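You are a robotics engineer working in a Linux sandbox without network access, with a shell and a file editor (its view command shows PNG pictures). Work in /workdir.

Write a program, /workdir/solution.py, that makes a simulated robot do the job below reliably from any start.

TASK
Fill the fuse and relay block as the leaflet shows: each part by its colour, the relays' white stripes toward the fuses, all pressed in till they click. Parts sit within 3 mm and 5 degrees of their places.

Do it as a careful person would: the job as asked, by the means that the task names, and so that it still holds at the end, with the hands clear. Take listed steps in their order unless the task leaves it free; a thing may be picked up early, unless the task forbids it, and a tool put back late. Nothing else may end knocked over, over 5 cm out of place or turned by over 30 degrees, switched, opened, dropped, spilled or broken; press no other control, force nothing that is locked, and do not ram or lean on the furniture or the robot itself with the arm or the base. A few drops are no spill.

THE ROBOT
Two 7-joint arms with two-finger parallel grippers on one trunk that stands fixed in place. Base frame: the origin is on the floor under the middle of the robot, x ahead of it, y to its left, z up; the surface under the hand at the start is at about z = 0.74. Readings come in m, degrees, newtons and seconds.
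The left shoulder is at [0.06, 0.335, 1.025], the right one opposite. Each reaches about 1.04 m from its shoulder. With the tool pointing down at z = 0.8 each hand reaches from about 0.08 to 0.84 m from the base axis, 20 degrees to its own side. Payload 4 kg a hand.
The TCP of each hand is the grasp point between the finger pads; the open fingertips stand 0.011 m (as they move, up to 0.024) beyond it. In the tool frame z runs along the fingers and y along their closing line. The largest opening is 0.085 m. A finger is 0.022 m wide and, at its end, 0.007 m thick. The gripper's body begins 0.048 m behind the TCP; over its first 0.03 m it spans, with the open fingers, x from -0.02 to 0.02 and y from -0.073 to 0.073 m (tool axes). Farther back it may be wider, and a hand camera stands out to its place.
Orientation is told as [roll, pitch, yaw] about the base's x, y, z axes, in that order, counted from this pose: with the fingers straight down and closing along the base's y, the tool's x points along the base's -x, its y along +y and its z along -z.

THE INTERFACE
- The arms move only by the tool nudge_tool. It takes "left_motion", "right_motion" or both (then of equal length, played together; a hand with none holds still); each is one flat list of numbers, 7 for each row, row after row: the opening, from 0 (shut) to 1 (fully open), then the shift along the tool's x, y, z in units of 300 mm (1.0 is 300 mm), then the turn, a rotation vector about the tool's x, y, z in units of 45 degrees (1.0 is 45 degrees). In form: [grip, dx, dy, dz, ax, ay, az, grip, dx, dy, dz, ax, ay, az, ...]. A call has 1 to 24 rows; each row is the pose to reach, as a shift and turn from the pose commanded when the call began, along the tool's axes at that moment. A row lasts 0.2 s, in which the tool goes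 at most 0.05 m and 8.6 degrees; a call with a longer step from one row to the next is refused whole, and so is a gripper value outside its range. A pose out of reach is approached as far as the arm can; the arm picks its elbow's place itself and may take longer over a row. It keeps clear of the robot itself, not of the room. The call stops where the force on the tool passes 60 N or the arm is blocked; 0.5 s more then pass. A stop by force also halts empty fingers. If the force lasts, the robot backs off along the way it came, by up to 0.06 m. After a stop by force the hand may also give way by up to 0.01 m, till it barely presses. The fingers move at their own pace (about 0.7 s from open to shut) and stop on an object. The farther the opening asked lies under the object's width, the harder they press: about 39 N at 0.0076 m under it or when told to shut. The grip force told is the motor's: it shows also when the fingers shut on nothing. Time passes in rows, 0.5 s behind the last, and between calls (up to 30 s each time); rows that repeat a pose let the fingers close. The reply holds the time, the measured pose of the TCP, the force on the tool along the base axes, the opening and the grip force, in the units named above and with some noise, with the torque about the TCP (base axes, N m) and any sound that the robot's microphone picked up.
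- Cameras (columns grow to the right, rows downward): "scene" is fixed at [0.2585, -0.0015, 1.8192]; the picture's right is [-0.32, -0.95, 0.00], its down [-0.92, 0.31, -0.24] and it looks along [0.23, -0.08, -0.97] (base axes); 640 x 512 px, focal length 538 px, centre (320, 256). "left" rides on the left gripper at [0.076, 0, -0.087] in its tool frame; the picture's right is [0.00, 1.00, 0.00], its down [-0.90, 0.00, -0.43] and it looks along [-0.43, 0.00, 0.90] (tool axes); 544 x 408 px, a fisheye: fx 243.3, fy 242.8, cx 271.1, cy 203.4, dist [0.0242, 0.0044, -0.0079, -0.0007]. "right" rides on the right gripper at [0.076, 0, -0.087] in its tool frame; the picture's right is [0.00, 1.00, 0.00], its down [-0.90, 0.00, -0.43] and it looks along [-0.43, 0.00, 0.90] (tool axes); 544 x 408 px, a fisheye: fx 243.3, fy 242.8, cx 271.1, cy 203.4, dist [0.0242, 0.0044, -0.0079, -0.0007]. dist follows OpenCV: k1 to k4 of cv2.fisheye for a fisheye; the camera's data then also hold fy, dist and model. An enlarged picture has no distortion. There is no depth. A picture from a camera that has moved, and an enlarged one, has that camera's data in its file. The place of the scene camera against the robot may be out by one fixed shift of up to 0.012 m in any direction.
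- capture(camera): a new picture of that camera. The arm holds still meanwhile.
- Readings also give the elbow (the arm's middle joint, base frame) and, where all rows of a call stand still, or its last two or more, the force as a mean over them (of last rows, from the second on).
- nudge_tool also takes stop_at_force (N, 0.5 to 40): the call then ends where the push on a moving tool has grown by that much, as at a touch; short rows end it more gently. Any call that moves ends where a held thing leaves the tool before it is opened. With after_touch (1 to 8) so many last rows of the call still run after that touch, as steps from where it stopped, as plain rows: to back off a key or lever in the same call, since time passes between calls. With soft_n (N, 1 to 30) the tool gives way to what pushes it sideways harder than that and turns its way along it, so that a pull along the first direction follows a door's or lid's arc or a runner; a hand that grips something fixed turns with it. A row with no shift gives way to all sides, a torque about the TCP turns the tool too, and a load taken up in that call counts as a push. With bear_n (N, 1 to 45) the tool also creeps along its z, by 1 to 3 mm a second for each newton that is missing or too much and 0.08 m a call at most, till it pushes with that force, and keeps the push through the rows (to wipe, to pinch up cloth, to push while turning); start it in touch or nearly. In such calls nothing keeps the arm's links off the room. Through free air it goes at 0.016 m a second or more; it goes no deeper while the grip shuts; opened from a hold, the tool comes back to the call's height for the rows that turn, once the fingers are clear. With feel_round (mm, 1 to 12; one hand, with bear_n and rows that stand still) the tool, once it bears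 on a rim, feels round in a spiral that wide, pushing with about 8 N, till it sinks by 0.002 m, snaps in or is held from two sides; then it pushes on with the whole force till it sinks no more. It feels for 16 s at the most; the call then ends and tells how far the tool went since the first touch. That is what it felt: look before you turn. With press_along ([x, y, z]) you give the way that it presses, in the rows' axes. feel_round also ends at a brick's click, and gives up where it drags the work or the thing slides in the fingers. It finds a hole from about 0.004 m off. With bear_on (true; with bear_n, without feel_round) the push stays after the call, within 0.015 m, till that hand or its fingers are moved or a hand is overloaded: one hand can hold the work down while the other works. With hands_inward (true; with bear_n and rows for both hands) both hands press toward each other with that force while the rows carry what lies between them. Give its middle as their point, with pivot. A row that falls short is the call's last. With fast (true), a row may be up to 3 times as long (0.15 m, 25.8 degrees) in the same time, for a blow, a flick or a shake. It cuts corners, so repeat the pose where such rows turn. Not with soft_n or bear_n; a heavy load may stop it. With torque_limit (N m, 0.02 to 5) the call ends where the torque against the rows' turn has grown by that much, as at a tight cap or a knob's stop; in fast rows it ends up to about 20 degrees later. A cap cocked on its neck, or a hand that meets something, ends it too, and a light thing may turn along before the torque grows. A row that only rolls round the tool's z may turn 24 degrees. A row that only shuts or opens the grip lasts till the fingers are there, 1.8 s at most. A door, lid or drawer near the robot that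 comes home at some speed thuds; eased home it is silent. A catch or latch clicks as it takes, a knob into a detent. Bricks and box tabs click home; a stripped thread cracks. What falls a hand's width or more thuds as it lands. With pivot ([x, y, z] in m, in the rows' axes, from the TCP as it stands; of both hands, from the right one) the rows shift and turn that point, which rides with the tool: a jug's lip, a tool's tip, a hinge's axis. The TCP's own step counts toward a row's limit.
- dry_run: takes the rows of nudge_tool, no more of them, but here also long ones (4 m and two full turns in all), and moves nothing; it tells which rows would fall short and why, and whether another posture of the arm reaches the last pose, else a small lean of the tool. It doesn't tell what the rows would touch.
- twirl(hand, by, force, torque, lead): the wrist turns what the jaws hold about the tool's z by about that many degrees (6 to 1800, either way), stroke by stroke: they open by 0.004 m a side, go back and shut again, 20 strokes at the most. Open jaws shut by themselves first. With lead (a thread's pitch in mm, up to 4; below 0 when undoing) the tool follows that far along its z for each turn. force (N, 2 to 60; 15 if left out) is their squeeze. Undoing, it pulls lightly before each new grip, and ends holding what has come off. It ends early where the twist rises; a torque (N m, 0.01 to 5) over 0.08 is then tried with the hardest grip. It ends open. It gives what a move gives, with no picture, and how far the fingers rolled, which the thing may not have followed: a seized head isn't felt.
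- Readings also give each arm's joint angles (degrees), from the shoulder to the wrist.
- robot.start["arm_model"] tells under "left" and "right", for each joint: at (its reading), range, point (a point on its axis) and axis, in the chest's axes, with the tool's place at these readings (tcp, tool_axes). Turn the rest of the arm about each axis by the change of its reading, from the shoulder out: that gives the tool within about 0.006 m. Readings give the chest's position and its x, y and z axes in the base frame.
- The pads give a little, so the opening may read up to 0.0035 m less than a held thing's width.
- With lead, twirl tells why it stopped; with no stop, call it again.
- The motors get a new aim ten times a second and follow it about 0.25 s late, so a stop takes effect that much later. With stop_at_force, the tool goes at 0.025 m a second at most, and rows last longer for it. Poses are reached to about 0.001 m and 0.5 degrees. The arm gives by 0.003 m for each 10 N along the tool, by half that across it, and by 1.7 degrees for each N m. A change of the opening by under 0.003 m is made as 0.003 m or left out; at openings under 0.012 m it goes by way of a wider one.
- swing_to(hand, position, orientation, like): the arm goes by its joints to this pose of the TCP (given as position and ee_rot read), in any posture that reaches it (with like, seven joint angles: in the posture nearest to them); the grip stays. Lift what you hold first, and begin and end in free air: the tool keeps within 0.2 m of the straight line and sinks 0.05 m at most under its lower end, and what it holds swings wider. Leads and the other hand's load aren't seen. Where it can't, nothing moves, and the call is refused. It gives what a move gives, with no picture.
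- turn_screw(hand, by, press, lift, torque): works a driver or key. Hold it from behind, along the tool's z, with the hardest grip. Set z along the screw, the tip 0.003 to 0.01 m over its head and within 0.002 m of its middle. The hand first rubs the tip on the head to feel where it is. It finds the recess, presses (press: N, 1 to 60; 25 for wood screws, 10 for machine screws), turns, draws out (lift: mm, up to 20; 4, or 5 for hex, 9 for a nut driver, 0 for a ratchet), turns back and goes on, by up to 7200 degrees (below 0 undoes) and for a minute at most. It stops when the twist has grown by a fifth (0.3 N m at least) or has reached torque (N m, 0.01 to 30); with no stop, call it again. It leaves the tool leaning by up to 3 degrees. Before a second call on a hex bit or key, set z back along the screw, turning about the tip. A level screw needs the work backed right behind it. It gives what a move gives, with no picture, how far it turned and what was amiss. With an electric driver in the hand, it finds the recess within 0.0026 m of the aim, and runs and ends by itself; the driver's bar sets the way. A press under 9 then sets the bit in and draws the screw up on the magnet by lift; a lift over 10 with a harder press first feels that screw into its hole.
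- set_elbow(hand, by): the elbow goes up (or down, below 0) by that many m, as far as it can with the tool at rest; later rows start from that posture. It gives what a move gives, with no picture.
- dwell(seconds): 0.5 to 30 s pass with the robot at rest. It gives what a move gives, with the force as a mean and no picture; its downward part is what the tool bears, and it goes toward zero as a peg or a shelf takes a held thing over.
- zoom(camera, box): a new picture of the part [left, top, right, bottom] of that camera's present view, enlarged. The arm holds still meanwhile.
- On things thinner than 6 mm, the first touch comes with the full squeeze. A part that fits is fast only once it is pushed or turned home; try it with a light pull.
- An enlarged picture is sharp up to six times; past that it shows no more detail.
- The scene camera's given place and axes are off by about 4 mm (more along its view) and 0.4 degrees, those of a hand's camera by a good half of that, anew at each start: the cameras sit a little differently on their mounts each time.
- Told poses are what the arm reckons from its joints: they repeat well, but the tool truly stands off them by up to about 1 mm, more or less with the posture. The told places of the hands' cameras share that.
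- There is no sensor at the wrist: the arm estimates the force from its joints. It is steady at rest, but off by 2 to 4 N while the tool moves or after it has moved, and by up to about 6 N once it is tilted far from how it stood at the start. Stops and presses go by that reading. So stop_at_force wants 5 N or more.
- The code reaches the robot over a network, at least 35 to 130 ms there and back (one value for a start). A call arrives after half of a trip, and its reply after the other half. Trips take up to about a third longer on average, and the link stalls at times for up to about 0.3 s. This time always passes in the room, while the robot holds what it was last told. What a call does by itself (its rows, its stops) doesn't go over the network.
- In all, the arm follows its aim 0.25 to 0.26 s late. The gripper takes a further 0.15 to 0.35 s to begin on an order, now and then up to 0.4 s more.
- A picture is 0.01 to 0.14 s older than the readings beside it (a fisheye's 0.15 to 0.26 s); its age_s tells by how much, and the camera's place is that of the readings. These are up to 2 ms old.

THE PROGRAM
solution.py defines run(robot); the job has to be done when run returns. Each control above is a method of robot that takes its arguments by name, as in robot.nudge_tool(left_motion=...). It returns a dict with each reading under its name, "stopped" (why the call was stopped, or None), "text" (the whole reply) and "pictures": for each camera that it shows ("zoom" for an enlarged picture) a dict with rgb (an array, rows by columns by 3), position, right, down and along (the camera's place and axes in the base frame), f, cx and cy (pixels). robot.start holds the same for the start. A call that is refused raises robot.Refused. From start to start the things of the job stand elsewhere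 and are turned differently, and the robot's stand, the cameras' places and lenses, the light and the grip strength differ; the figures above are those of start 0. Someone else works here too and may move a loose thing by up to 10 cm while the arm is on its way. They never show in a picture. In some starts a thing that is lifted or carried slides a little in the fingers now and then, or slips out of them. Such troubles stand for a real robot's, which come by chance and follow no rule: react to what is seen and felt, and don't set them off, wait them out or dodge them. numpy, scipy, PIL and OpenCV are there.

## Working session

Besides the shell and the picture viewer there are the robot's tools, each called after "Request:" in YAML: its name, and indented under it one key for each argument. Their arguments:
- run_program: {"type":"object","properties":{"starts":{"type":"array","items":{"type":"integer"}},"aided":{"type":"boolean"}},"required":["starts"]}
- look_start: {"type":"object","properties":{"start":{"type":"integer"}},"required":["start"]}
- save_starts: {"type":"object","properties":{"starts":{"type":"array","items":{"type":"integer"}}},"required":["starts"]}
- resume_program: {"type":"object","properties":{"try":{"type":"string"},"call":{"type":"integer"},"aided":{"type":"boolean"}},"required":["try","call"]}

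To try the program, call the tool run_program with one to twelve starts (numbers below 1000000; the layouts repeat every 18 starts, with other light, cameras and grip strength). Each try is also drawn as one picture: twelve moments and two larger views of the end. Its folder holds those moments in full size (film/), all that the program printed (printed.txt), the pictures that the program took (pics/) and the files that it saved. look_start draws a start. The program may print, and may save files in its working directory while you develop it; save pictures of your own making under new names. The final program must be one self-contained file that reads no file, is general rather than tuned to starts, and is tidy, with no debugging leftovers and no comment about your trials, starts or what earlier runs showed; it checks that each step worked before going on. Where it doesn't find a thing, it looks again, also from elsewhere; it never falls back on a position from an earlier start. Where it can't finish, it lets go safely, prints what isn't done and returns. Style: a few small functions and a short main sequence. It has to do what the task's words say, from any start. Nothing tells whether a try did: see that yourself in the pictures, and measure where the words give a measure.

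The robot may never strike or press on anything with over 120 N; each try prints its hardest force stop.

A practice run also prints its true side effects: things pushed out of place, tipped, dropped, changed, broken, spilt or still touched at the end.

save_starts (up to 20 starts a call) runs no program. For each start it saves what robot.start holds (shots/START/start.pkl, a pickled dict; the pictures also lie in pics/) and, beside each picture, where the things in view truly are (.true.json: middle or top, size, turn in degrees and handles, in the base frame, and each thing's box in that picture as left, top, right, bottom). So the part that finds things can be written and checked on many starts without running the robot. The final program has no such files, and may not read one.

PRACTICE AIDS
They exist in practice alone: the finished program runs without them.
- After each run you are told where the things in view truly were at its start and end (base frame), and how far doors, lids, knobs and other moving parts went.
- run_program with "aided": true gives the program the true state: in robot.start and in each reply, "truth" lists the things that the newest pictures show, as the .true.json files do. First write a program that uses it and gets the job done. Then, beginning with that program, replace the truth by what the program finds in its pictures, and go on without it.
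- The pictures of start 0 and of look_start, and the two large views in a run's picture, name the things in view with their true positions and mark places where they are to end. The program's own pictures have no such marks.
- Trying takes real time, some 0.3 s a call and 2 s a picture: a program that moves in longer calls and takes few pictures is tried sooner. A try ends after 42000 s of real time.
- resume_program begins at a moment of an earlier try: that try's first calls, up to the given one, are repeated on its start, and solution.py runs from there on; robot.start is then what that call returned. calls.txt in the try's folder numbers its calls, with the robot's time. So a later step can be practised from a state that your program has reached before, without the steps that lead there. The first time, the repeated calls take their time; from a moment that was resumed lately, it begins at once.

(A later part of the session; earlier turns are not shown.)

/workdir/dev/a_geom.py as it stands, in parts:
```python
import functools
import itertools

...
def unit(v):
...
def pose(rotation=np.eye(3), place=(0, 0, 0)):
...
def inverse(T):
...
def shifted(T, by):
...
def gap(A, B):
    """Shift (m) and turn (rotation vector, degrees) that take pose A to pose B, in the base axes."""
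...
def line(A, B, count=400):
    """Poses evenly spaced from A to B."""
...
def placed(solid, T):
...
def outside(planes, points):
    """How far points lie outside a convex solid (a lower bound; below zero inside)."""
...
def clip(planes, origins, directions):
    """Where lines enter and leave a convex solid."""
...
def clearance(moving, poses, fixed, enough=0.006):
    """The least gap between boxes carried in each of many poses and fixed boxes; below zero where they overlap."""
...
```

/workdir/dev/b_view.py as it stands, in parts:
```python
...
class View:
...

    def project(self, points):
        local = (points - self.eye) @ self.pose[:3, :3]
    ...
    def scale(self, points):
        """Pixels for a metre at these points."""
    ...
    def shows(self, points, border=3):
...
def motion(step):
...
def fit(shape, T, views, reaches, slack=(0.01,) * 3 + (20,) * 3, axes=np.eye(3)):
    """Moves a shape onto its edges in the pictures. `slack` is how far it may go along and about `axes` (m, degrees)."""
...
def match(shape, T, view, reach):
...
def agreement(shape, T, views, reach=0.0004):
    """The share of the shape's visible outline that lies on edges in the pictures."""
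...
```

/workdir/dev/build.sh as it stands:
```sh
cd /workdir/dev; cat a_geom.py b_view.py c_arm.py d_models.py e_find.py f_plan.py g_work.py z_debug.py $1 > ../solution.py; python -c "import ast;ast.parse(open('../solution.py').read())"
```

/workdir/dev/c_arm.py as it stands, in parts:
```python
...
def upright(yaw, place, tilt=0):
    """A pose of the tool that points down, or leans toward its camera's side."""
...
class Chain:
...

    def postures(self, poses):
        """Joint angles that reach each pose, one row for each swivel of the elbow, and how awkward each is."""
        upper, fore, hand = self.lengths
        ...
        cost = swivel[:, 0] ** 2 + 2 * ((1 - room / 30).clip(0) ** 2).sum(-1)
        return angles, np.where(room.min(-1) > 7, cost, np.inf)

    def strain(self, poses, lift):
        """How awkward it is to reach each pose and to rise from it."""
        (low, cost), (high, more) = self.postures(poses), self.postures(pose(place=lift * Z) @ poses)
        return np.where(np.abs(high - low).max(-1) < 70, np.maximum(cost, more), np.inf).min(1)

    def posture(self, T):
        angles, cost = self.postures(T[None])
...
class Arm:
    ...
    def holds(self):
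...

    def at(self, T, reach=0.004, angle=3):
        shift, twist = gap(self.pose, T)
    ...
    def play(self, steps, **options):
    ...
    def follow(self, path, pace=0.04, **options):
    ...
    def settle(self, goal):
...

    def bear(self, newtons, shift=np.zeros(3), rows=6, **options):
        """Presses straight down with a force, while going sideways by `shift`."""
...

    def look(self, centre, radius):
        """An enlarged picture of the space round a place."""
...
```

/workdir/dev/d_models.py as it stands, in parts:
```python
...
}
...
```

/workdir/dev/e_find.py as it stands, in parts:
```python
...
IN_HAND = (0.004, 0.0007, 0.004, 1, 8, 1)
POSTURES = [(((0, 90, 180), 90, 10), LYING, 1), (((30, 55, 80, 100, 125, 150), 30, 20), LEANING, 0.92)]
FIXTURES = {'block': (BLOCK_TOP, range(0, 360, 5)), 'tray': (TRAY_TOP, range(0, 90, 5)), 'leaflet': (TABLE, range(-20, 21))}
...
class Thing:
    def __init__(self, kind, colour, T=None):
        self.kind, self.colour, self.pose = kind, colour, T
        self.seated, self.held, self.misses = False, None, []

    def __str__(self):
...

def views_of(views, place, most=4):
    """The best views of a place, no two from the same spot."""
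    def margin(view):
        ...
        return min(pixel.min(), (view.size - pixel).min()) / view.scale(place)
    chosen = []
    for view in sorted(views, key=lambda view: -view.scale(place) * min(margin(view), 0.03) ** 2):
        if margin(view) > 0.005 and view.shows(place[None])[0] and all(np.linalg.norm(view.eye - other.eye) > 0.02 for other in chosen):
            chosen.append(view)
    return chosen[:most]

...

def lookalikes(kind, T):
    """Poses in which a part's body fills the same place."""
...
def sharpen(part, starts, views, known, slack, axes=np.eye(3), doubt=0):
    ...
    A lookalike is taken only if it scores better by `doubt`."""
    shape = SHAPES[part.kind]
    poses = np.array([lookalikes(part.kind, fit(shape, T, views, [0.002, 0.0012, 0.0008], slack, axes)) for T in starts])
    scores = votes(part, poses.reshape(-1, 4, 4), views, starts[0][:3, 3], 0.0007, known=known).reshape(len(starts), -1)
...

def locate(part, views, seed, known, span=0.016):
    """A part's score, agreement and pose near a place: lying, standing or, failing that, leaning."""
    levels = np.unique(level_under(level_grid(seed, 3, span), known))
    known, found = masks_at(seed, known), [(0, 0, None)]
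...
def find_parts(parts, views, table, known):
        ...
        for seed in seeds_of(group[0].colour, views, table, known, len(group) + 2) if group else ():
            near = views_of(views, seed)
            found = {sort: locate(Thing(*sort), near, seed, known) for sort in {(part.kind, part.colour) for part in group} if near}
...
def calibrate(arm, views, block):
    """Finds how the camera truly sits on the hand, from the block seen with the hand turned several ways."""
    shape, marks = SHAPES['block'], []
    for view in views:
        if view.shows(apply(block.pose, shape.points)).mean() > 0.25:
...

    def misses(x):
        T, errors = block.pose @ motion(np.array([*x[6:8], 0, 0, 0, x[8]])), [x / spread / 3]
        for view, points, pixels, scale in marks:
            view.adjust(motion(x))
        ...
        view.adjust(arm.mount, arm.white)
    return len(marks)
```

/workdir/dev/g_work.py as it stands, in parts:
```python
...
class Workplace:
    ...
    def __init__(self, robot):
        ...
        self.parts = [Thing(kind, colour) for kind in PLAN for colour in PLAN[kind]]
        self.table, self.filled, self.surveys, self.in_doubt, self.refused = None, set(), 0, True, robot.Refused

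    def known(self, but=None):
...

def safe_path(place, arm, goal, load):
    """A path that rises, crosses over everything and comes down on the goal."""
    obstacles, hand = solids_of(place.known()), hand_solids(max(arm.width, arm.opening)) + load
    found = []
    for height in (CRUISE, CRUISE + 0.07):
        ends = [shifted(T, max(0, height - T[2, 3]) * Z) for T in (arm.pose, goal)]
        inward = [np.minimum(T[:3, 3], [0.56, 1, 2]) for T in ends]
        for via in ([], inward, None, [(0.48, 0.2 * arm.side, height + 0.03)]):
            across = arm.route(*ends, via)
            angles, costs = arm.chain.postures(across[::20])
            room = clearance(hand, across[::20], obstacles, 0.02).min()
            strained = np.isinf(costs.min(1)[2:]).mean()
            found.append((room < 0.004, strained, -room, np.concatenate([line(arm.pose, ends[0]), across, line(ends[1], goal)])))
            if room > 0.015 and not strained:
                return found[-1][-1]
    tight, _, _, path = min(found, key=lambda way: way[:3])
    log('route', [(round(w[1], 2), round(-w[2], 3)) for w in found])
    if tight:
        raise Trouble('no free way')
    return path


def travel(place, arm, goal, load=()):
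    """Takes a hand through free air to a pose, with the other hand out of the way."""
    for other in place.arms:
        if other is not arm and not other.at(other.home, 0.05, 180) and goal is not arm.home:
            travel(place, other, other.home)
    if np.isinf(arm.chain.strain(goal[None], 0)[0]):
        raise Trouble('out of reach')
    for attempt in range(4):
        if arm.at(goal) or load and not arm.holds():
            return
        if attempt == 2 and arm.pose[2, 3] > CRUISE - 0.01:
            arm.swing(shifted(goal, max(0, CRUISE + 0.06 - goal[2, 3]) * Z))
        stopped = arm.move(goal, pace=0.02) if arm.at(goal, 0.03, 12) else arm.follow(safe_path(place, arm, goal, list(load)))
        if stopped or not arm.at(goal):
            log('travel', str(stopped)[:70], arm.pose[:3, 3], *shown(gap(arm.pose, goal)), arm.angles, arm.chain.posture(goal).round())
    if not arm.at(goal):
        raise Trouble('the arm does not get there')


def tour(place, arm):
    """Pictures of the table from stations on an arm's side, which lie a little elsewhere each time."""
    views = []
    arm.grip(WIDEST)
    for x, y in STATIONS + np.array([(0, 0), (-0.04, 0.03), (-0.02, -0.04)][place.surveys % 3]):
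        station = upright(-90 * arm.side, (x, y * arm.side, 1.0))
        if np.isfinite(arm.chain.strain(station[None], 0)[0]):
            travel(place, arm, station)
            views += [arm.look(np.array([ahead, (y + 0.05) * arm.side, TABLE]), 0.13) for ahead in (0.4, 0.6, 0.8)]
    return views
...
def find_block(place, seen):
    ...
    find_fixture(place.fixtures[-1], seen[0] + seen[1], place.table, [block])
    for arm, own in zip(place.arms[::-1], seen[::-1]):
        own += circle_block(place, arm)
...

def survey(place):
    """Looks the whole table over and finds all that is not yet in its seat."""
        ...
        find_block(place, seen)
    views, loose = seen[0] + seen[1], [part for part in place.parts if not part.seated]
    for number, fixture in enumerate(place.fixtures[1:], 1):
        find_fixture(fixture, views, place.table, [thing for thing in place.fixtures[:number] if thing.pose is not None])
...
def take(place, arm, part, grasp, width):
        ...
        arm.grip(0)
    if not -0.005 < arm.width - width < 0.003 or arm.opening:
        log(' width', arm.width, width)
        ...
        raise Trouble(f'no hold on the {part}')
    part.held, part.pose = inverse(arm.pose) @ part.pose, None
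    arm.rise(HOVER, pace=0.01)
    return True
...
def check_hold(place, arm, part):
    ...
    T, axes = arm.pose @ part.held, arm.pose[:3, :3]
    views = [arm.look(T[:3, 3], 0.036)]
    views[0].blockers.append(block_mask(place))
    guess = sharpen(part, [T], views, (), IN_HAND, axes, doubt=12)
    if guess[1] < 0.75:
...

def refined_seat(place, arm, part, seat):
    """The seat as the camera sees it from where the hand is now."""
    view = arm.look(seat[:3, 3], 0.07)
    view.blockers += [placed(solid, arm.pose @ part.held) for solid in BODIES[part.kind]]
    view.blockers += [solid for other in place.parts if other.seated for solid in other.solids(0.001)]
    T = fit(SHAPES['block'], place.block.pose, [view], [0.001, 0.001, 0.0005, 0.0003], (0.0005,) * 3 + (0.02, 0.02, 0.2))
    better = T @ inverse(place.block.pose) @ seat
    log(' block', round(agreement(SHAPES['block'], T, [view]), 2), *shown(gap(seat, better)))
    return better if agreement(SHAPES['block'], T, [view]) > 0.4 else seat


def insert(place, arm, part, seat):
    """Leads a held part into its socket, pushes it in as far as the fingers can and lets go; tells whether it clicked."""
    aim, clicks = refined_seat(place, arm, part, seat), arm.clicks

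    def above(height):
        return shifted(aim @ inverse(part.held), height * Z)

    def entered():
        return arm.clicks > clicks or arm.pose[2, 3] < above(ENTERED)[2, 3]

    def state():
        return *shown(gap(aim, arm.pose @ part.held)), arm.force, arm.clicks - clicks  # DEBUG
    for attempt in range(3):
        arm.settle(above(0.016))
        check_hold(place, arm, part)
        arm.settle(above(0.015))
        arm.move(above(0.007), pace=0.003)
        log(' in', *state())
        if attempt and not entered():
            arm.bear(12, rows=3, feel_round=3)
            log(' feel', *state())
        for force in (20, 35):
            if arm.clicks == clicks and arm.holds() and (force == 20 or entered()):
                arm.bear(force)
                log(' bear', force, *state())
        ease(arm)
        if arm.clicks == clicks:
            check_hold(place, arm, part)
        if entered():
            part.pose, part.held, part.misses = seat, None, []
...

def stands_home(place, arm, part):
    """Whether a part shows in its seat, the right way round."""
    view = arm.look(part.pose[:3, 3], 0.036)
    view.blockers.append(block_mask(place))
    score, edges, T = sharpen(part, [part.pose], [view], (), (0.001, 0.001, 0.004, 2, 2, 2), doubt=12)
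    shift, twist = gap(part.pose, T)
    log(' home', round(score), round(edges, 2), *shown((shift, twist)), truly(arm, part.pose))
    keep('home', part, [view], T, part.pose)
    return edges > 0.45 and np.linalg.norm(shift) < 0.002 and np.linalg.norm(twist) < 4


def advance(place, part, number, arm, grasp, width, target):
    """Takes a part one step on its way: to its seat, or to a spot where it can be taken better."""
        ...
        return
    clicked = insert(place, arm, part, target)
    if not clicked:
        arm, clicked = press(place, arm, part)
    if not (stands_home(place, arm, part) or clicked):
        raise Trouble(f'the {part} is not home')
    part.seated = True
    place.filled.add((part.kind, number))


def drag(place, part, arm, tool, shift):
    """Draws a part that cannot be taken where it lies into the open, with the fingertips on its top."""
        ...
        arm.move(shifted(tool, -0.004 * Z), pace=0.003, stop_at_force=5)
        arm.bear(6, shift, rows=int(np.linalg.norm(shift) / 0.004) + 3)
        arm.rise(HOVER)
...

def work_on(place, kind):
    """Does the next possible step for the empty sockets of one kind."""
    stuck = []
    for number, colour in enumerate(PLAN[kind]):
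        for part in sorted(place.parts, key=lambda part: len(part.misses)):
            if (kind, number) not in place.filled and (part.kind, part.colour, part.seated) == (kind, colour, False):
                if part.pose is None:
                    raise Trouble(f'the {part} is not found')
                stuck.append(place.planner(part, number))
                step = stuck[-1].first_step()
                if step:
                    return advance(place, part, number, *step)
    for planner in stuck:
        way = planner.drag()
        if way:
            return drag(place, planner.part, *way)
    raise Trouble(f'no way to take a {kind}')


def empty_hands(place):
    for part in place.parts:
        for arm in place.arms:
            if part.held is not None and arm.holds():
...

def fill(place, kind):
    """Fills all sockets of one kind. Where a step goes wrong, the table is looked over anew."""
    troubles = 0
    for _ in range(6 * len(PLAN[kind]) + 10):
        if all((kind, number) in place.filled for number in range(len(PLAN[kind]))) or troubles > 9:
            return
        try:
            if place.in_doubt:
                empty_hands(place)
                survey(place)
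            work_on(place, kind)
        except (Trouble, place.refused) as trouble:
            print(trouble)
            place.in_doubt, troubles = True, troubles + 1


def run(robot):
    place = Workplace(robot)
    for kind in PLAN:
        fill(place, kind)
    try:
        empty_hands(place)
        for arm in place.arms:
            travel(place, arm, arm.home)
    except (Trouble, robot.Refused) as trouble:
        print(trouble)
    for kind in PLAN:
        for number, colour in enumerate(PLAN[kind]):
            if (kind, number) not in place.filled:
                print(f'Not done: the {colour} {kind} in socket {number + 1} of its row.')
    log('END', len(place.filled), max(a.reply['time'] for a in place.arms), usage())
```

View /workdir/pics/z0.png

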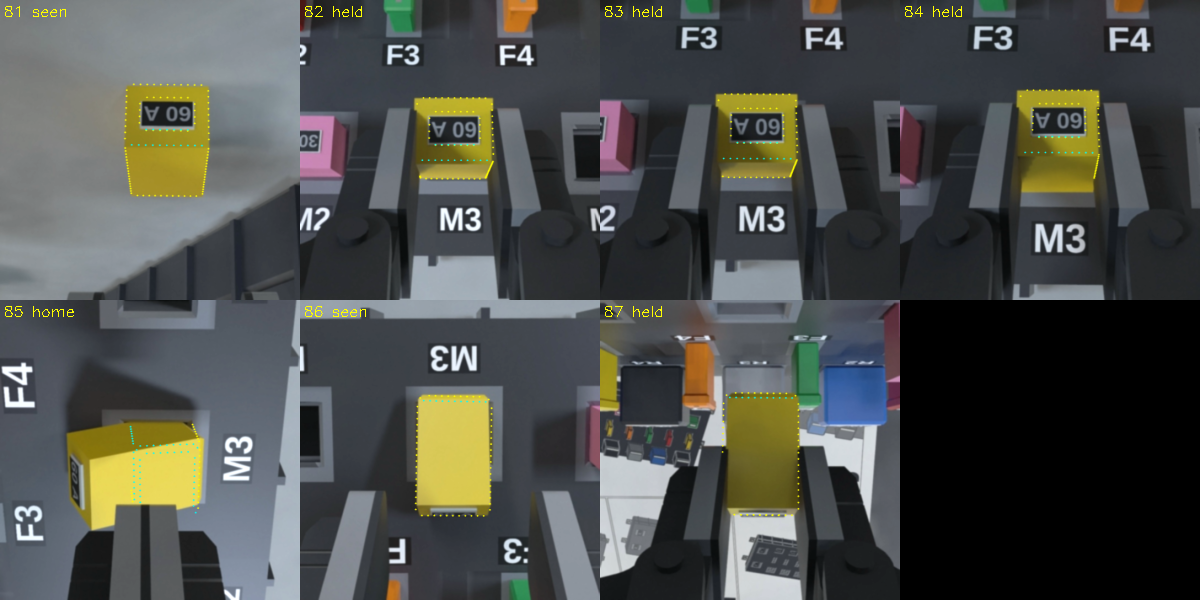

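```bash
cd /workdir/dev; mkdir -p old2; cp [a-g]_*.py z_debug.py old2/; cat > p1.py <<'E'
from ed import *
# --- views past known things
sub('a_geom.py','import functools\n','import copy\nimport functools\n')
sub('b_view.py','''    def project(self, points):''','''    def past(self, solids):
        """The same view, with what these solids hide left out."""
        view = copy.copy(self)
        view.blockers = self.blockers + solids
        return view

    def project(self, points):''')
sub('e_find.py','''def views_of(views, place, most=4):
    """The best views of a place, no two from the same spot."""''','''def views_of(views, place, known, most=4):
    """The best clear views of a place, no two from the same spot."""''')
sub('e_find.py','''    chosen = []
    for view in sorted(views, key=lambda view: -view.scale(place) * min(margin(view), 0.03) ** 2):
        if margin(view) > 0.005 and view.shows(place[None])[0] and all(np.linalg.norm(view.eye - other.eye) > 0.02 for other in chosen):
            chosen.append(view)
''','''
    def worth(view):
        return view.scale(place) * min(margin(view), 0.03) ** 2 * view.past(solids).shows(level_grid(place, 5, 0.007)).mean() ** 2
    solids, chosen = screens(masks_at(place, known), place), []
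    for view in sorted((view for view in views if margin(view) > 0.005 and worth(view)), key=worth, reverse=True):
        if all(np.linalg.norm(view.eye - other.eye) > 0.02 for other in chosen):
            chosen.append(view)
''')
sub('e_find.py','''def lookalikes(kind, T):''','''def screens(things, place):
    """The solids of these things that are near enough to a place to hide it."""
    return [solid for thing in things for solid in thing.solids(-0.0005) if outside(solid[0], place) < 0.06]


def lookalikes(kind, T):''')
sub('e_find.py','''    shape = SHAPES[part.kind]
    poses = np.array([lookalikes''','''    shape, views = SHAPES[part.kind], [view.past(screens(known, starts[0][:3, 3])) for view in views]
    poses = np.array([lookalikes''')
sub('e_find.py','near = views_of(views, seed)','near = views_of(views, seed, known)')
sub('e_find.py','''def locate(part, views, seed, known, span=0.016):
    """A part's score, agreement and pose near a place: lying, standing or, failing that, leaning."""
''','''def locate(part, views, seed, known):
    """A part's score, agreement and pose near a place: lying, standing or, failing that, leaning."""
    span = 0.022 if part.kind == 'relay' else 0.016
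''')
# --- block pose from the calibration
sub('e_find.py','''    """Finds how the camera truly sits on the hand, from the block seen with the hand turned several ways."""''',
'''    """Finds how the camera truly sits on the hand, from the block seen with the hand turned several ways.

    Gives the block's pose as that camera has it."""''')
sub('e_find.py','''    def misses(x):
        T, errors = block.pose @ motion(np.array([*x[6:8], 0, 0, 0, x[8]])), [x / spread / 3]
''','''    def block_at(x):
        return block.pose @ motion(np.array([*x[6:8], 0, 0, 0, x[8]]))

    def misses(x):
        T, errors = block_at(x), [x / spread / 3]
''')
sub('e_find.py','''    return len(marks)''','''    log('calibrated', len(marks), x[:3] * 1000, x[3:6], block_at(x)[:3, 3] * 1000, np.degrees(block_at(x)[1, 0]).round(2))
    return block_at(x)''')
between('g_work.py','''    for arm, own in zip(place.arms[::-1], seen[::-1]):''','''def survey(''','''    poses = []
    for arm, own in zip(place.arms[::-1], seen[::-1]):
        own += circle_block(place, arm)
        poses.append(calibrate(arm, own, block))
    place.block.pose = line(*poses, 3)[1]


''')
# --- joint margins
sub('c_arm.py','''    def postures(self, poses):
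        """Joint angles that reach each pose, one row for each swivel of the elbow, and how awkward each is."""''',
'''    def postures(self, poses, margin=4):
        """Joint angles that reach each pose, one row for each swivel of the elbow, and how awkward each is."""''')
sub('c_arm.py','np.where(room.min(-1) > 7, cost, np.inf)','np.where(room.min(-1) > margin, cost, np.inf)')
sub('c_arm.py','''        """How awkward it is to reach each pose and to rise from it."""
        (low, cost), (high, more) = self.postures(poses), self.postures(pose(place=lift * Z) @ poses)
''','''        """How awkward it is to reach each pose and to rise from it, with some degrees to spare in each joint."""
        (low, cost), (high, more) = self.postures(poses, 7), self.postures(pose(place=lift * Z) @ poses, 7)
''')
sub('c_arm.py','''    def posture(self, T):''','''    def reaches(self, T):
        return np.isfinite(self.postures(T[None])[1]).any()

    def posture(self, T):''')
sub('c_arm.py','''    def at(self, T,''','''    def contorted(self):
        return min(self.angles[1], self.angles[5]) < 0

    def at(self, T,''')
# --- straight push
between('c_arm.py','    def bear(self,','    def look(self,','''    def bear(self, newtons, shifts, **options):
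        """Presses straight down with a force, while going through these sideways shifts."""
        steps = [(shift, np.zeros(3)) for shift in shifts]
        return self.play(steps, bear_n=newtons, press_along=(-self.pose[2, :3]).tolist(), **options)

    def push(self, newtons, calm):
        """Presses straight down with a force. The arm bends outward under load, so it is drawn back to match.

        `calm` is the force that was read before the touch."""
        outward = unit((self.pose[:3, 3] - self.chain.shoulder) * [1, 1, 0])
        shift = 0.0004 * (self.force - calm) * [1, 1, 0] - 0.00022 * (newtons - self.force[2]) * outward
        return self.bear(newtons, np.outer([0.3, 0.6, 0.85, 1, 1, 1], shift))

''')
# --- paths
between('g_work.py','def safe_path(','def tour(','''def safe_path(place, arm, goal, load):
    """A path that rises, crosses over everything and comes down on the goal."""
    obstacles, hand = solids_of(place.known())[1:], hand_solids(max(arm.width, arm.opening)) + list(load)
    found = []
    for height in (CRUISE, CRUISE + 0.07):
        ends = [shifted(T, max(0, height - T[2, 3]) * Z) for T in (arm.pose, goal)]
        inward = [np.minimum(T[:3, 3], [0.56, 1, 2]) for T in ends]
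        for via in ([], inward, None, [(0.48, 0.2 * arm.side, height + 0.03)]):
            across = arm.route(*ends, via)
            probes = across[::27]
            room = clearance(hand, probes, obstacles, 0.02) if obstacles else np.ones(1)
            strained = (np.isinf(arm.chain.postures(probes, 7)[1].min(1)) | (clearance(hand, probes, [TRUNK]) < 0))[2:].mean()
            path = np.concatenate([line(arm.pose, ends[0]), across, line(ends[1], goal)])
            if room.min() > 0.015 and not strained:
                return path
            found.append((room.min() < min(0.005, room[0], room[-1]) - 0.001, strained, -room.min(), path))
    tight, _, _, path = min(found, key=lambda way: way[:3])
    log('route', np.array([(w[1], -w[2]) for w in found]).ravel().round(3))
    if tight:
        raise Trouble('no free way')
    return path


def travel(place, arm, goal, load=()):
    """Takes a hand through free air to a pose, with the other hand out of the way."""
    for other in place.arms:
        if other is not arm and not other.at(other.home, 0.05, 180) and goal is not arm.home:
            travel(place, other, other.home)
    if not arm.chain.reaches(goal):
        raise Trouble('out of reach')
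    for attempt in range(4):
        if arm.at(goal) or load and not arm.holds():
            return
        if arm.contorted():
            log('contorted', arm.angles)
            arm.follow(safe_path(place, arm, arm.home, load))
            arm.swing(arm.home)
        elif attempt == 2 and arm.pose[2, 3] > CRUISE - 0.01:
            arm.swing(shifted(goal, max(0, CRUISE + 0.06 - goal[2, 3]) * Z))
        stopped = arm.move(goal, pace=0.02) if arm.at(goal, 0.03, 12) else arm.follow(safe_path(place, arm, goal, load))
        if stopped or not arm.at(goal):
            log('travel', str(stopped)[:70], arm.pose[:3, 3], *shown(gap(arm.pose, goal)), arm.angles, arm.chain.posture(goal).round())
    if not arm.at(goal):
        raise Trouble('the arm does not get there')


''')
sub('g_work.py','''    views = []
    for height in (HOVER + 0.05, HOVER):
        travel(place, arm, shifted(tool, height * Z))
        views.append(arm.look(part.pose[:3, 3], 0.038))
''','''    views = []
    part.misses.append(tool[:3, :3])
    for height in (HOVER + 0.05, HOVER):
        travel(place, arm, shifted(tool, height * Z))
        views.append(arm.look(part.pose[:3, 3], 0.038))
    part.misses.pop()
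''')
sub('g_work.py','''    if not -0.005 < arm.width - width < 0.003 or arm.opening:''','''    pins = PIN_GRIPS.get(part.kind, 0) * abs(grasp[2, 1])
    if not -0.005 - pins < arm.width - width < 0.003 or arm.opening:''')
sub('g_work.py','''    part.held, part.pose = inverse(arm.pose) @ part.pose, None
''','''    part.held, part.pose = inverse(arm.pose) @ part.pose @ pose(place=np.clip(arm.width - width, -pins, 0) / 2 * Z), None
''')
between('g_work.py','def refined_seat(','def advance(','''def refined_seat(place, arm, part, seat):
    """The seat as the camera sees it from where the hand is now."""
    view = arm.look(seat[:3, 3], 0.07).past([placed(solid, arm.pose @ part.held) for solid in BODIES[part.kind]]
                                            + [solid for other in place.parts if other.seated for solid in other.solids(0.001)])
    fits = []
    for shift in sorted(level_grid(np.zeros(3), 3, 0.0018).reshape(-1, 3), key=np.linalg.norm):
        T = fit(SHAPES['block'], shifted(place.block.pose, shift), [view], [0.001, 0.001, 0.0005, 0.0003], SLIGHT)
        fits.append((agreement(SHAPES['block'], T, [view]), T))
        if fits[-1][0] > 0.75:
            break
    edges, T = max(fits, key=lambda found: found[0])
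    log(' block', round(edges, 2), *shown(gap(seat, T @ inverse(place.block.pose) @ seat)), len(fits))
    if edges < 0.75: keep('block', place.block, [view], T, place.block.pose)
    return T @ inverse(place.block.pose) @ seat if edges > 0.4 else seat


def insert(place, arm, part, seat):
    """Leads a held part into its socket, pushes it in as far as the fingers can and lets go."""
    aim, clicks = refined_seat(place, arm, part, seat), arm.clicks

    def above(height):
        return shifted(aim @ inverse(part.held), height * Z)

    def entered():
        return arm.clicks > clicks or arm.pose[2, 3] < above(ENTERED)[2, 3]

    def state():
        return *shown(gap(aim, arm.pose @ part.held)), (arm.force - calm).round(), arm.clicks - clicks  # DEBUG
    for attempt in range(3):
        arm.settle(above(0.016))
        check_hold(place, arm, part)
        arm.settle(above(0.015))
        calm = arm.force
        arm.move(above(0.007), pace=0.003)
        log(' in', *state())
        if attempt and not entered():
            arm.bear(12, np.zeros((3, 3)), feel_round=3)
            log(' feel', *state())
        for force in (8, 15, 22, 30):
            if arm.clicks == clicks and arm.holds() and (force < 20 or entered()):
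                arm.push(force, calm)
                log(' bear', force, *state())
        arm.push(calm[2].clip(0) + 3, calm)
        log(' eased', *state())
        if arm.clicks == clicks:
            check_hold(place, arm, part)
        if entered():
            part.pose, part.held, part.misses, part.seated = seat, None, [], arm.clicks > clicks
            return let_go(arm, arm.width + 0.001)
        arm.rise(0.008)
    raise Trouble(f'the {part} does not find its socket')


def stance(place, arm, part):
    """How far (m, degrees) a part stands off its seat, as the camera shows it; None if it does not show there."""
    views = [arm.look(part.pose[:3, 3], 0.036).past([block_mask(place)])]
    others = [other for other in place.parts if other.seated and other is not part]
    guess = sharpen(part, [shifted(part.pose, height * Z) for height in (0, 0.005)], views, others, IN_SOCKET, doubt=12)
    log(' home', round(guess[0]), round(guess[1], 2), *shown(gap(part.pose, guess[2])), truly(arm, part.pose))
    keep('home', part, views, guess[2], part.pose)
    return gap(part.pose, guess[2]) if merit(guess) else None


def press(place, arm, part):
    """Presses a part that stands in its socket home with the fingertips."""
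    width = 0.025 if part.kind == 'plug' else 0
    top = part.pose[:3, 3] + Z * (BODIES[part.kind][0][0][5, 3] + tip_reach(width))
    tools = np.array([pose(part.pose[:3, :3], top) @ upright(yaw, (0, 0, 0), tilt) for yaw in (90, 270) for tilt in (0, 8, -8)])
    costs = np.array([grasp_costs(Grasps(inverse(part.pose) @ tools, [width] * 6, [0] * 6), part.pose[None], each,
                                  solids_of(place.known(part)))[0] + (each is not arm) for each in place.arms])
    best, tool = np.unravel_index(costs.argmin(), costs.shape)
    arm, tool = place.arms[best], tools[tool]
    arm.grip(width)
    travel(place, arm, shifted(tool, HOVER * Z))
    off = stance(place, arm, part)
    if not part.seated and (off is None or np.linalg.norm(off[1]) > 15):
        raise Trouble(f'the {part} does not stand in its socket')
    arm.settle(shifted(tool, 0.02 * Z))
    clicks, calm = arm.clicks, arm.force
    arm.move(shifted(tool, -0.003 * Z), pace=0.005, stop_at_force=8)
    log(' touch', *shown(gap(tool, arm.pose)), (arm.force - calm).round())
    for force in (10, 20, 32, 45):
        if np.linalg.norm(gap(tool, arm.pose)[0][:2]) < 0.004:
            arm.push(force, calm)
            log(' press', force, *shown(gap(tool, arm.pose)), (arm.force - calm).round(), arm.clicks - clicks)
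    if not part.seated and arm.clicks == clicks and arm.force[2] > 40:
        arm.play([(-0.001 * k * Z, np.zeros(3)) for k in (2, 4, 6, 6, 6)])
        log(' more', *shown(gap(tool, arm.pose)), arm.force, arm.clicks - clicks)
    down = arm.at(tool, 0.002)
    arm.push(calm[2].clip(0) + 3, calm)
    arm.rise(HOVER)
    off = stance(place, arm, part)
    part.seated |= arm.clicks > clicks or down and off is not None and np.linalg.norm(off[1]) < 5


''')
between('g_work.py','''    clicked = insert(place, arm, part, target)''','''def drag(''','''    insert(place, arm, part, target)
    press(place, arm, part)
    if not part.seated:
        raise Trouble(f'the {part} is not home')
    place.filled.add((part.kind, number))


''')
sub('g_work.py','arm.bear(6, shift, rows=int(np.linalg.norm(shift) / 0.004) + 3)','arm.bear(6, np.linspace(0 * shift, shift, int(np.linalg.norm(shift) / 0.004) + 3))')
sub('g_work.py','''    views = [arm.look(T[:3, 3], 0.036)]
    views[0].blockers.append(block_mask(place))
''','''    views = [arm.look(T[:3, 3], 0.036).past([block_mask(place)])]
''')
sub('e_find.py','''POSTURES =''','''IN_SOCKET = (0.001, 0.001, 0.004, 3, 3, 2)
SLIGHT = (0.0007, 0.0007, 0.0007, 0.05, 0.05, 0.2)
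POSTURES =''')
E
python p1.py; bash build.sh; grep -n "ease\|stands_home" g_work.py; cat t17.py; cat t9.py r9.sh
```

```text
291:        log(' eased', *state())
exec(open('measure.py').read())
import sys
ims=[]
for run,start,n,name in ((17,73,3,'brown plug'),(17,76,2,'black relay')):
    d=pickle.load(open(rundir(run,start)+f'/survey{n}.pkl','rb')); vs=[unpack(p) for p in d['views']]
    e=pickle.load(open(rundir(run,start)+f'/survey{n+1 if start==76 else 1}.pkl','rb'))
    P=[t for t in e['things'] if f'{t[1]} {t[0]}'==name and not t[3]]
    known=[Thing(*t[:3]) for t in d['things'] if t[2] is not None]
    for t in P:
        if any(np.linalg.norm(k.pose[:3,3]-t[2][:3,3])<.01 for k in known): continue
        seed=t[2][:3,3]; near=views_of(vs,seed); part=Thing(*t[:2]); g=locate(part,near,seed,known)
        print(name,seed,t[2][2,:3],g[:2],[round(np.linalg.norm((s-seed)[:2]),3) for s in seeds_of(part.colour,vs,d['table'],[k for k in known if k.kind not in PLAN or k.pose[2,3]>.78],3)])
        for v in near:
            im=draw(v,SHAPES[t[0]],t[2],gain=1); c=v.project(seed).astype(int); r=int(.06*v.scale(seed))
            im=cv2.copyMakeBorder(im,r,r,r,r,0); c=c.clip(0,543); ims.append(cv2.resize(im[c[1]:c[1]+2*r,c[0]:c[0]+2*r],(300,300),interpolation=cv2.INTER_CUBIC))
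mont(ims,cols=4)
d=shots(17,73); s=d[max(d)]; print(s['tool'])
e=pickle.load(open(rundir(17,73)+f'/survey6.pkl','rb'))
for t in e['things']:
    if t[2] is not None:
        for h in (0,.045,.09):
            c=clearance(hand_solids(.023),shifted(s['tool'],h*Z)[None],Thing(*t[:3]).solids(),.02)[0]
            if c<.005: print(t[:2],t[2][:3,3],h,c)
print(clearance(hand_solids(.023),shifted(s['tool'],.09*Z)[None],[TRUNK],.02))
exec(open('measure.py').read())
import time,sys
F=pickle.load(open('fixed2.pkl','rb'))
def middle(p):
    c=apply(p.pose,SHAPES[p.kind].corners); lo,hi=SHAPES[p.kind].corners.min(0),SHAPES[p.kind].corners.max(0); return apply(p.pose,(lo+hi)/2)
for k in map(int,sys.argv[1:]):
    vs,_=survey(k); known=[Thing(*t) for t in F[k][0]]; t0=time.time()
    parts=[Thing(kind,c) for kind in PLAN for c in PLAN[kind]]
    find_parts(parts,vs,F[k][1],known)
    bad=[]; errs=[]
    for t in truth_of(k):
        c=[p for p in parts if p.pose is not None and (p.kind,p.colour)==(t['kind'],t['colour'])]
        p=min(c,key=lambda p:np.linalg.norm(middle(p)-t['centre'])) if c else None
        if p is None: bad.append(f"MISS {t['colour']} {t['kind']}"); continue
        e=(middle(p)-t['centre'])*1e3; tilt=np.degrees(np.arccos(p.pose[2,2])); errs.append(np.linalg.norm(e))
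        if np.linalg.norm(e)>2 or abs(tilt-t['tilt'])>6: bad.append(f"{p} {e.round(1)} tilt {tilt:.0f}/{t['tilt']:.0f}")
    bad+=[f'MISS {p}' for p in parts if p.pose is None and p.kind=='plug']
    print(k,round(time.time()-t0),'s med',round(np.median(errs),1),bad)
    print('    ',sorted(round(sharpen(p,[p.pose],views_of(vs,p.pose[:3,3]),masks_at(p.pose[:3,3],known+[q for q in parts if q is not p and q.pose is not None]),LEANING)[0]) for p in parts if p.pose is not None)[:4],flush=True)
export OMP_NUM_THREADS=1 OPENBLAS_NUM_THREADS=1; (python t9.py 0 1 2 3 4 5 6 7 8 > /tmp/a.txt 2>&1 & python t9.py 9 10 11 12 13 14 15 16 17 > /tmp/b.txt 2>&1; wait); cat /tmp/a.txt /tmp/b.txt
```

```bash
cd /workdir/dev; cat > p2.py <<'E'
from ed import *
sub('e_find.py','''        self.seated, self.held, self.misses = False, None, []
''','''        self.seated, self.socket, self.held, self.misses = False, None, None, []
''')
sub('g_work.py','''        self.table, self.filled, self.surveys, self.in_doubt, self.refused = None, set(), 0, True, robot.Refused
''','''        self.table, self.surveys, self.in_doubt, self.refused = None, 0, True, robot.Refused

    def empty(self, kind):
        """The numbers of a kind's sockets that are not yet filled."""
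        filled = [part.socket for part in self.parts if part.seated and part.kind == kind]
        return [number for number in range(len(PLAN[kind])) if number not in filled]

    def loose(self):
        return [part for part in self.parts if not part.seated]
''')
sub('g_work.py','''    views, loose = seen[0] + seen[1], [part for part in place.parts if not part.seated]
''','''    views, loose = seen[0] + seen[1], place.loose()
''')
between('g_work.py','def stance(','def press(','''def stands_home(place, arm, part):
    """Whether a part shows upright in its seat."""
    others = [solid for other in place.parts if other.seated and other is not part for solid in other.solids()]
    views = [arm.look(part.pose[:3, 3], 0.036).past([block_mask(place), *others])]
    guess = sharpen(part, [part.pose], views, (), IN_SOCKET, doubt=12)
    shift, twist = gap(part.pose, guess[2])
    log(' home', round(guess[0]), round(guess[1], 2), *shown((shift, twist)), truly(arm, part.pose))
    keep('home', part, views, guess[2], part.pose)
    return merit(guess) > 0 and np.linalg.norm(shift) < 0.003 and np.linalg.norm(twist) < 5


''')
sub('g_work.py','''    off = stance(place, arm, part)
    if not part.seated and (off is None or np.linalg.norm(off[1]) > 15):
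        raise Trouble(f'the {part} does not stand in its socket')
''','''    log(' before', stands_home(place, arm, part), part.seated)
''')
sub('g_work.py','''    off = stance(place, arm, part)
    part.seated |= arm.clicks > clicks or down and off is not None and np.linalg.norm(off[1]) < 5
''','''    part.seated |= stands_home(place, arm, part) and down or arm.clicks > clicks
''')
sub('g_work.py','''    insert(place, arm, part, target)
    press(place, arm, part)
    if not part.seated:
        raise Trouble(f'the {part} is not home')
    place.filled.add((part.kind, number))
''','''    part.socket = number
    insert(place, arm, part, target)
    press(place, arm, part)
    if not part.seated:
        raise Trouble(f'the {part} is not home')
''')
between('g_work.py','def work_on(','def empty_hands(','''def work_on(place, kind):
    """Does the next possible step for the empty sockets of one kind, first with any part that lies on the block."""
    found, stuck = [part for part in place.loose() if part.pose is not None], []
    if sum(part.kind == kind for part in found) < len(place.empty(kind)) and place.searches < 2:
        place.searches += 1
        raise Trouble(f'a {kind} is not found')
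    jobs = [(part, number) for number in place.empty(kind) for part in found if (part.kind, part.colour) == (kind, PLAN[kind][number])]
    for part, number in sorted(jobs, key=lambda job: (len(job[0].misses) // 2, job[0].pose[2, 3] < BLOCK_TOP)):
        planner = place.planner(part, number)
        if clearance(BODIES[kind], planner.seats, solids_of(other for other in found if other is not part)).min() > 0.002:
            stuck.append(planner)
            step = planner.first_step()
            if step:
                return advance(place, part, number, *step)
    for planner in stuck:
        way = planner.drag()
        if way:
            return drag(place, planner.part, *way)
    raise Trouble(f'no {kind} can be taken')


''')
between('g_work.py','def fill(',None,'''def fill(place, kind):
    """Fills all sockets of one kind. Where a step goes wrong, the table is looked over anew."""
    troubles = 0
    for _ in range(6 * len(PLAN[kind]) + 10):
        if not place.empty(kind) or troubles > 9:
            return
        try:
            if place.in_doubt:
                empty_hands(place)
                survey(place)
            work_on(place, kind)
        except (Trouble, place.refused) as trouble:
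            print(trouble)
            place.in_doubt, troubles = True, troubles + 1


def run(robot):
    place = Workplace(robot)
    for kind in PLAN:
        fill(place, kind)
    try:
        empty_hands(place)
        for arm in place.arms:
            travel(place, arm, arm.home)
    except (Trouble, robot.Refused) as trouble:
        print(trouble)
    for kind in PLAN:
        for number in place.empty(kind):
            print(f'Not done: the {PLAN[kind][number]} {kind} in socket {number + 1} of its row.')
    log('END', 18 - len(place.loose()), max(a.reply['time'] for a in place.arms), usage())
''')
sub('g_work.py','''    if sum(part.kind == kind for part in found) < len(place.empty(kind)) and place.searches < 2:
        place.searches += 1
        raise Trouble(f'a {kind} is not found')
''','')
sub('g_work.py','''    raise Trouble(f'no {kind} can be taken')''','''    raise Trouble(f'no way to take a {kind}' if jobs else f'a {kind} is not found')''')
sub('t17.py','views_of(vs,seed)','views_of(vs,seed,known)')
between('t17.py','d=shots(17,73)',None,'')
sub('t9.py','views_of(vs,p.pose[:3,3])','views_of(vs,p.pose[:3,3],known)')
E
python p2.py; bash build.sh; sed -n '53,65p' measure.py; python t17.py
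```

```text
def truth_of(k):
    import re
    out=[];on=False
    for l in open('/workdir/truth.txt'):
        if l.startswith('---'): on=int(l.split()[1])==k; continue
        if on:
            m=re.match(r'\s*(\w+) (\w+) (\w+)\s+(\[.*?\]) (\S+) (\S+) (\[.*?\])',l)
            out.append(dict(colour=m[1],kind='relay' if m[3]=='relay' else m[2],centre=np.array(eval(m[4])),yaw=float(m[5]),tilt=float(m[6]),z=eval(m[7])))
    return out
def survey(k):
    vs,st=survey_of(k); M=pickle.load(open('/workdir/dev/mounts.pkl','rb'))
    for i,v in enumerate(vs): v.adjust(M[k,i//12],np.median([w.white for w in vs[i//12*12:][:12]],0))
    return vs,st
brown plug [0.694 0.244 0.75 ] [ 0.008  1.    -0.029] (np.float64(617.6053804016112), np.float64(0.6771954556427229)) [np.float64(0.001), np.float64(0.435), np.float64(0.829), np.float64(0.033), np.float64(0.034)]
black relay [0.581 0.156 0.801] [ 0.98   0.012 -0.198] (np.float64(581.2230124918619), np.float64(0.7504486029529097)) [np.float64(0.532), np.float64(0.474), np.float64(0.535), np.float64(0.098), np.float64(0.301), np.float64(0.318), np.float64(0.196), np.float64(0.016)]
```

```bash
cd /workdir/dev
python -m pyflakes ../solution.py 2>&1 | head
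```

```text
python3.13: No module named pyflakes
```

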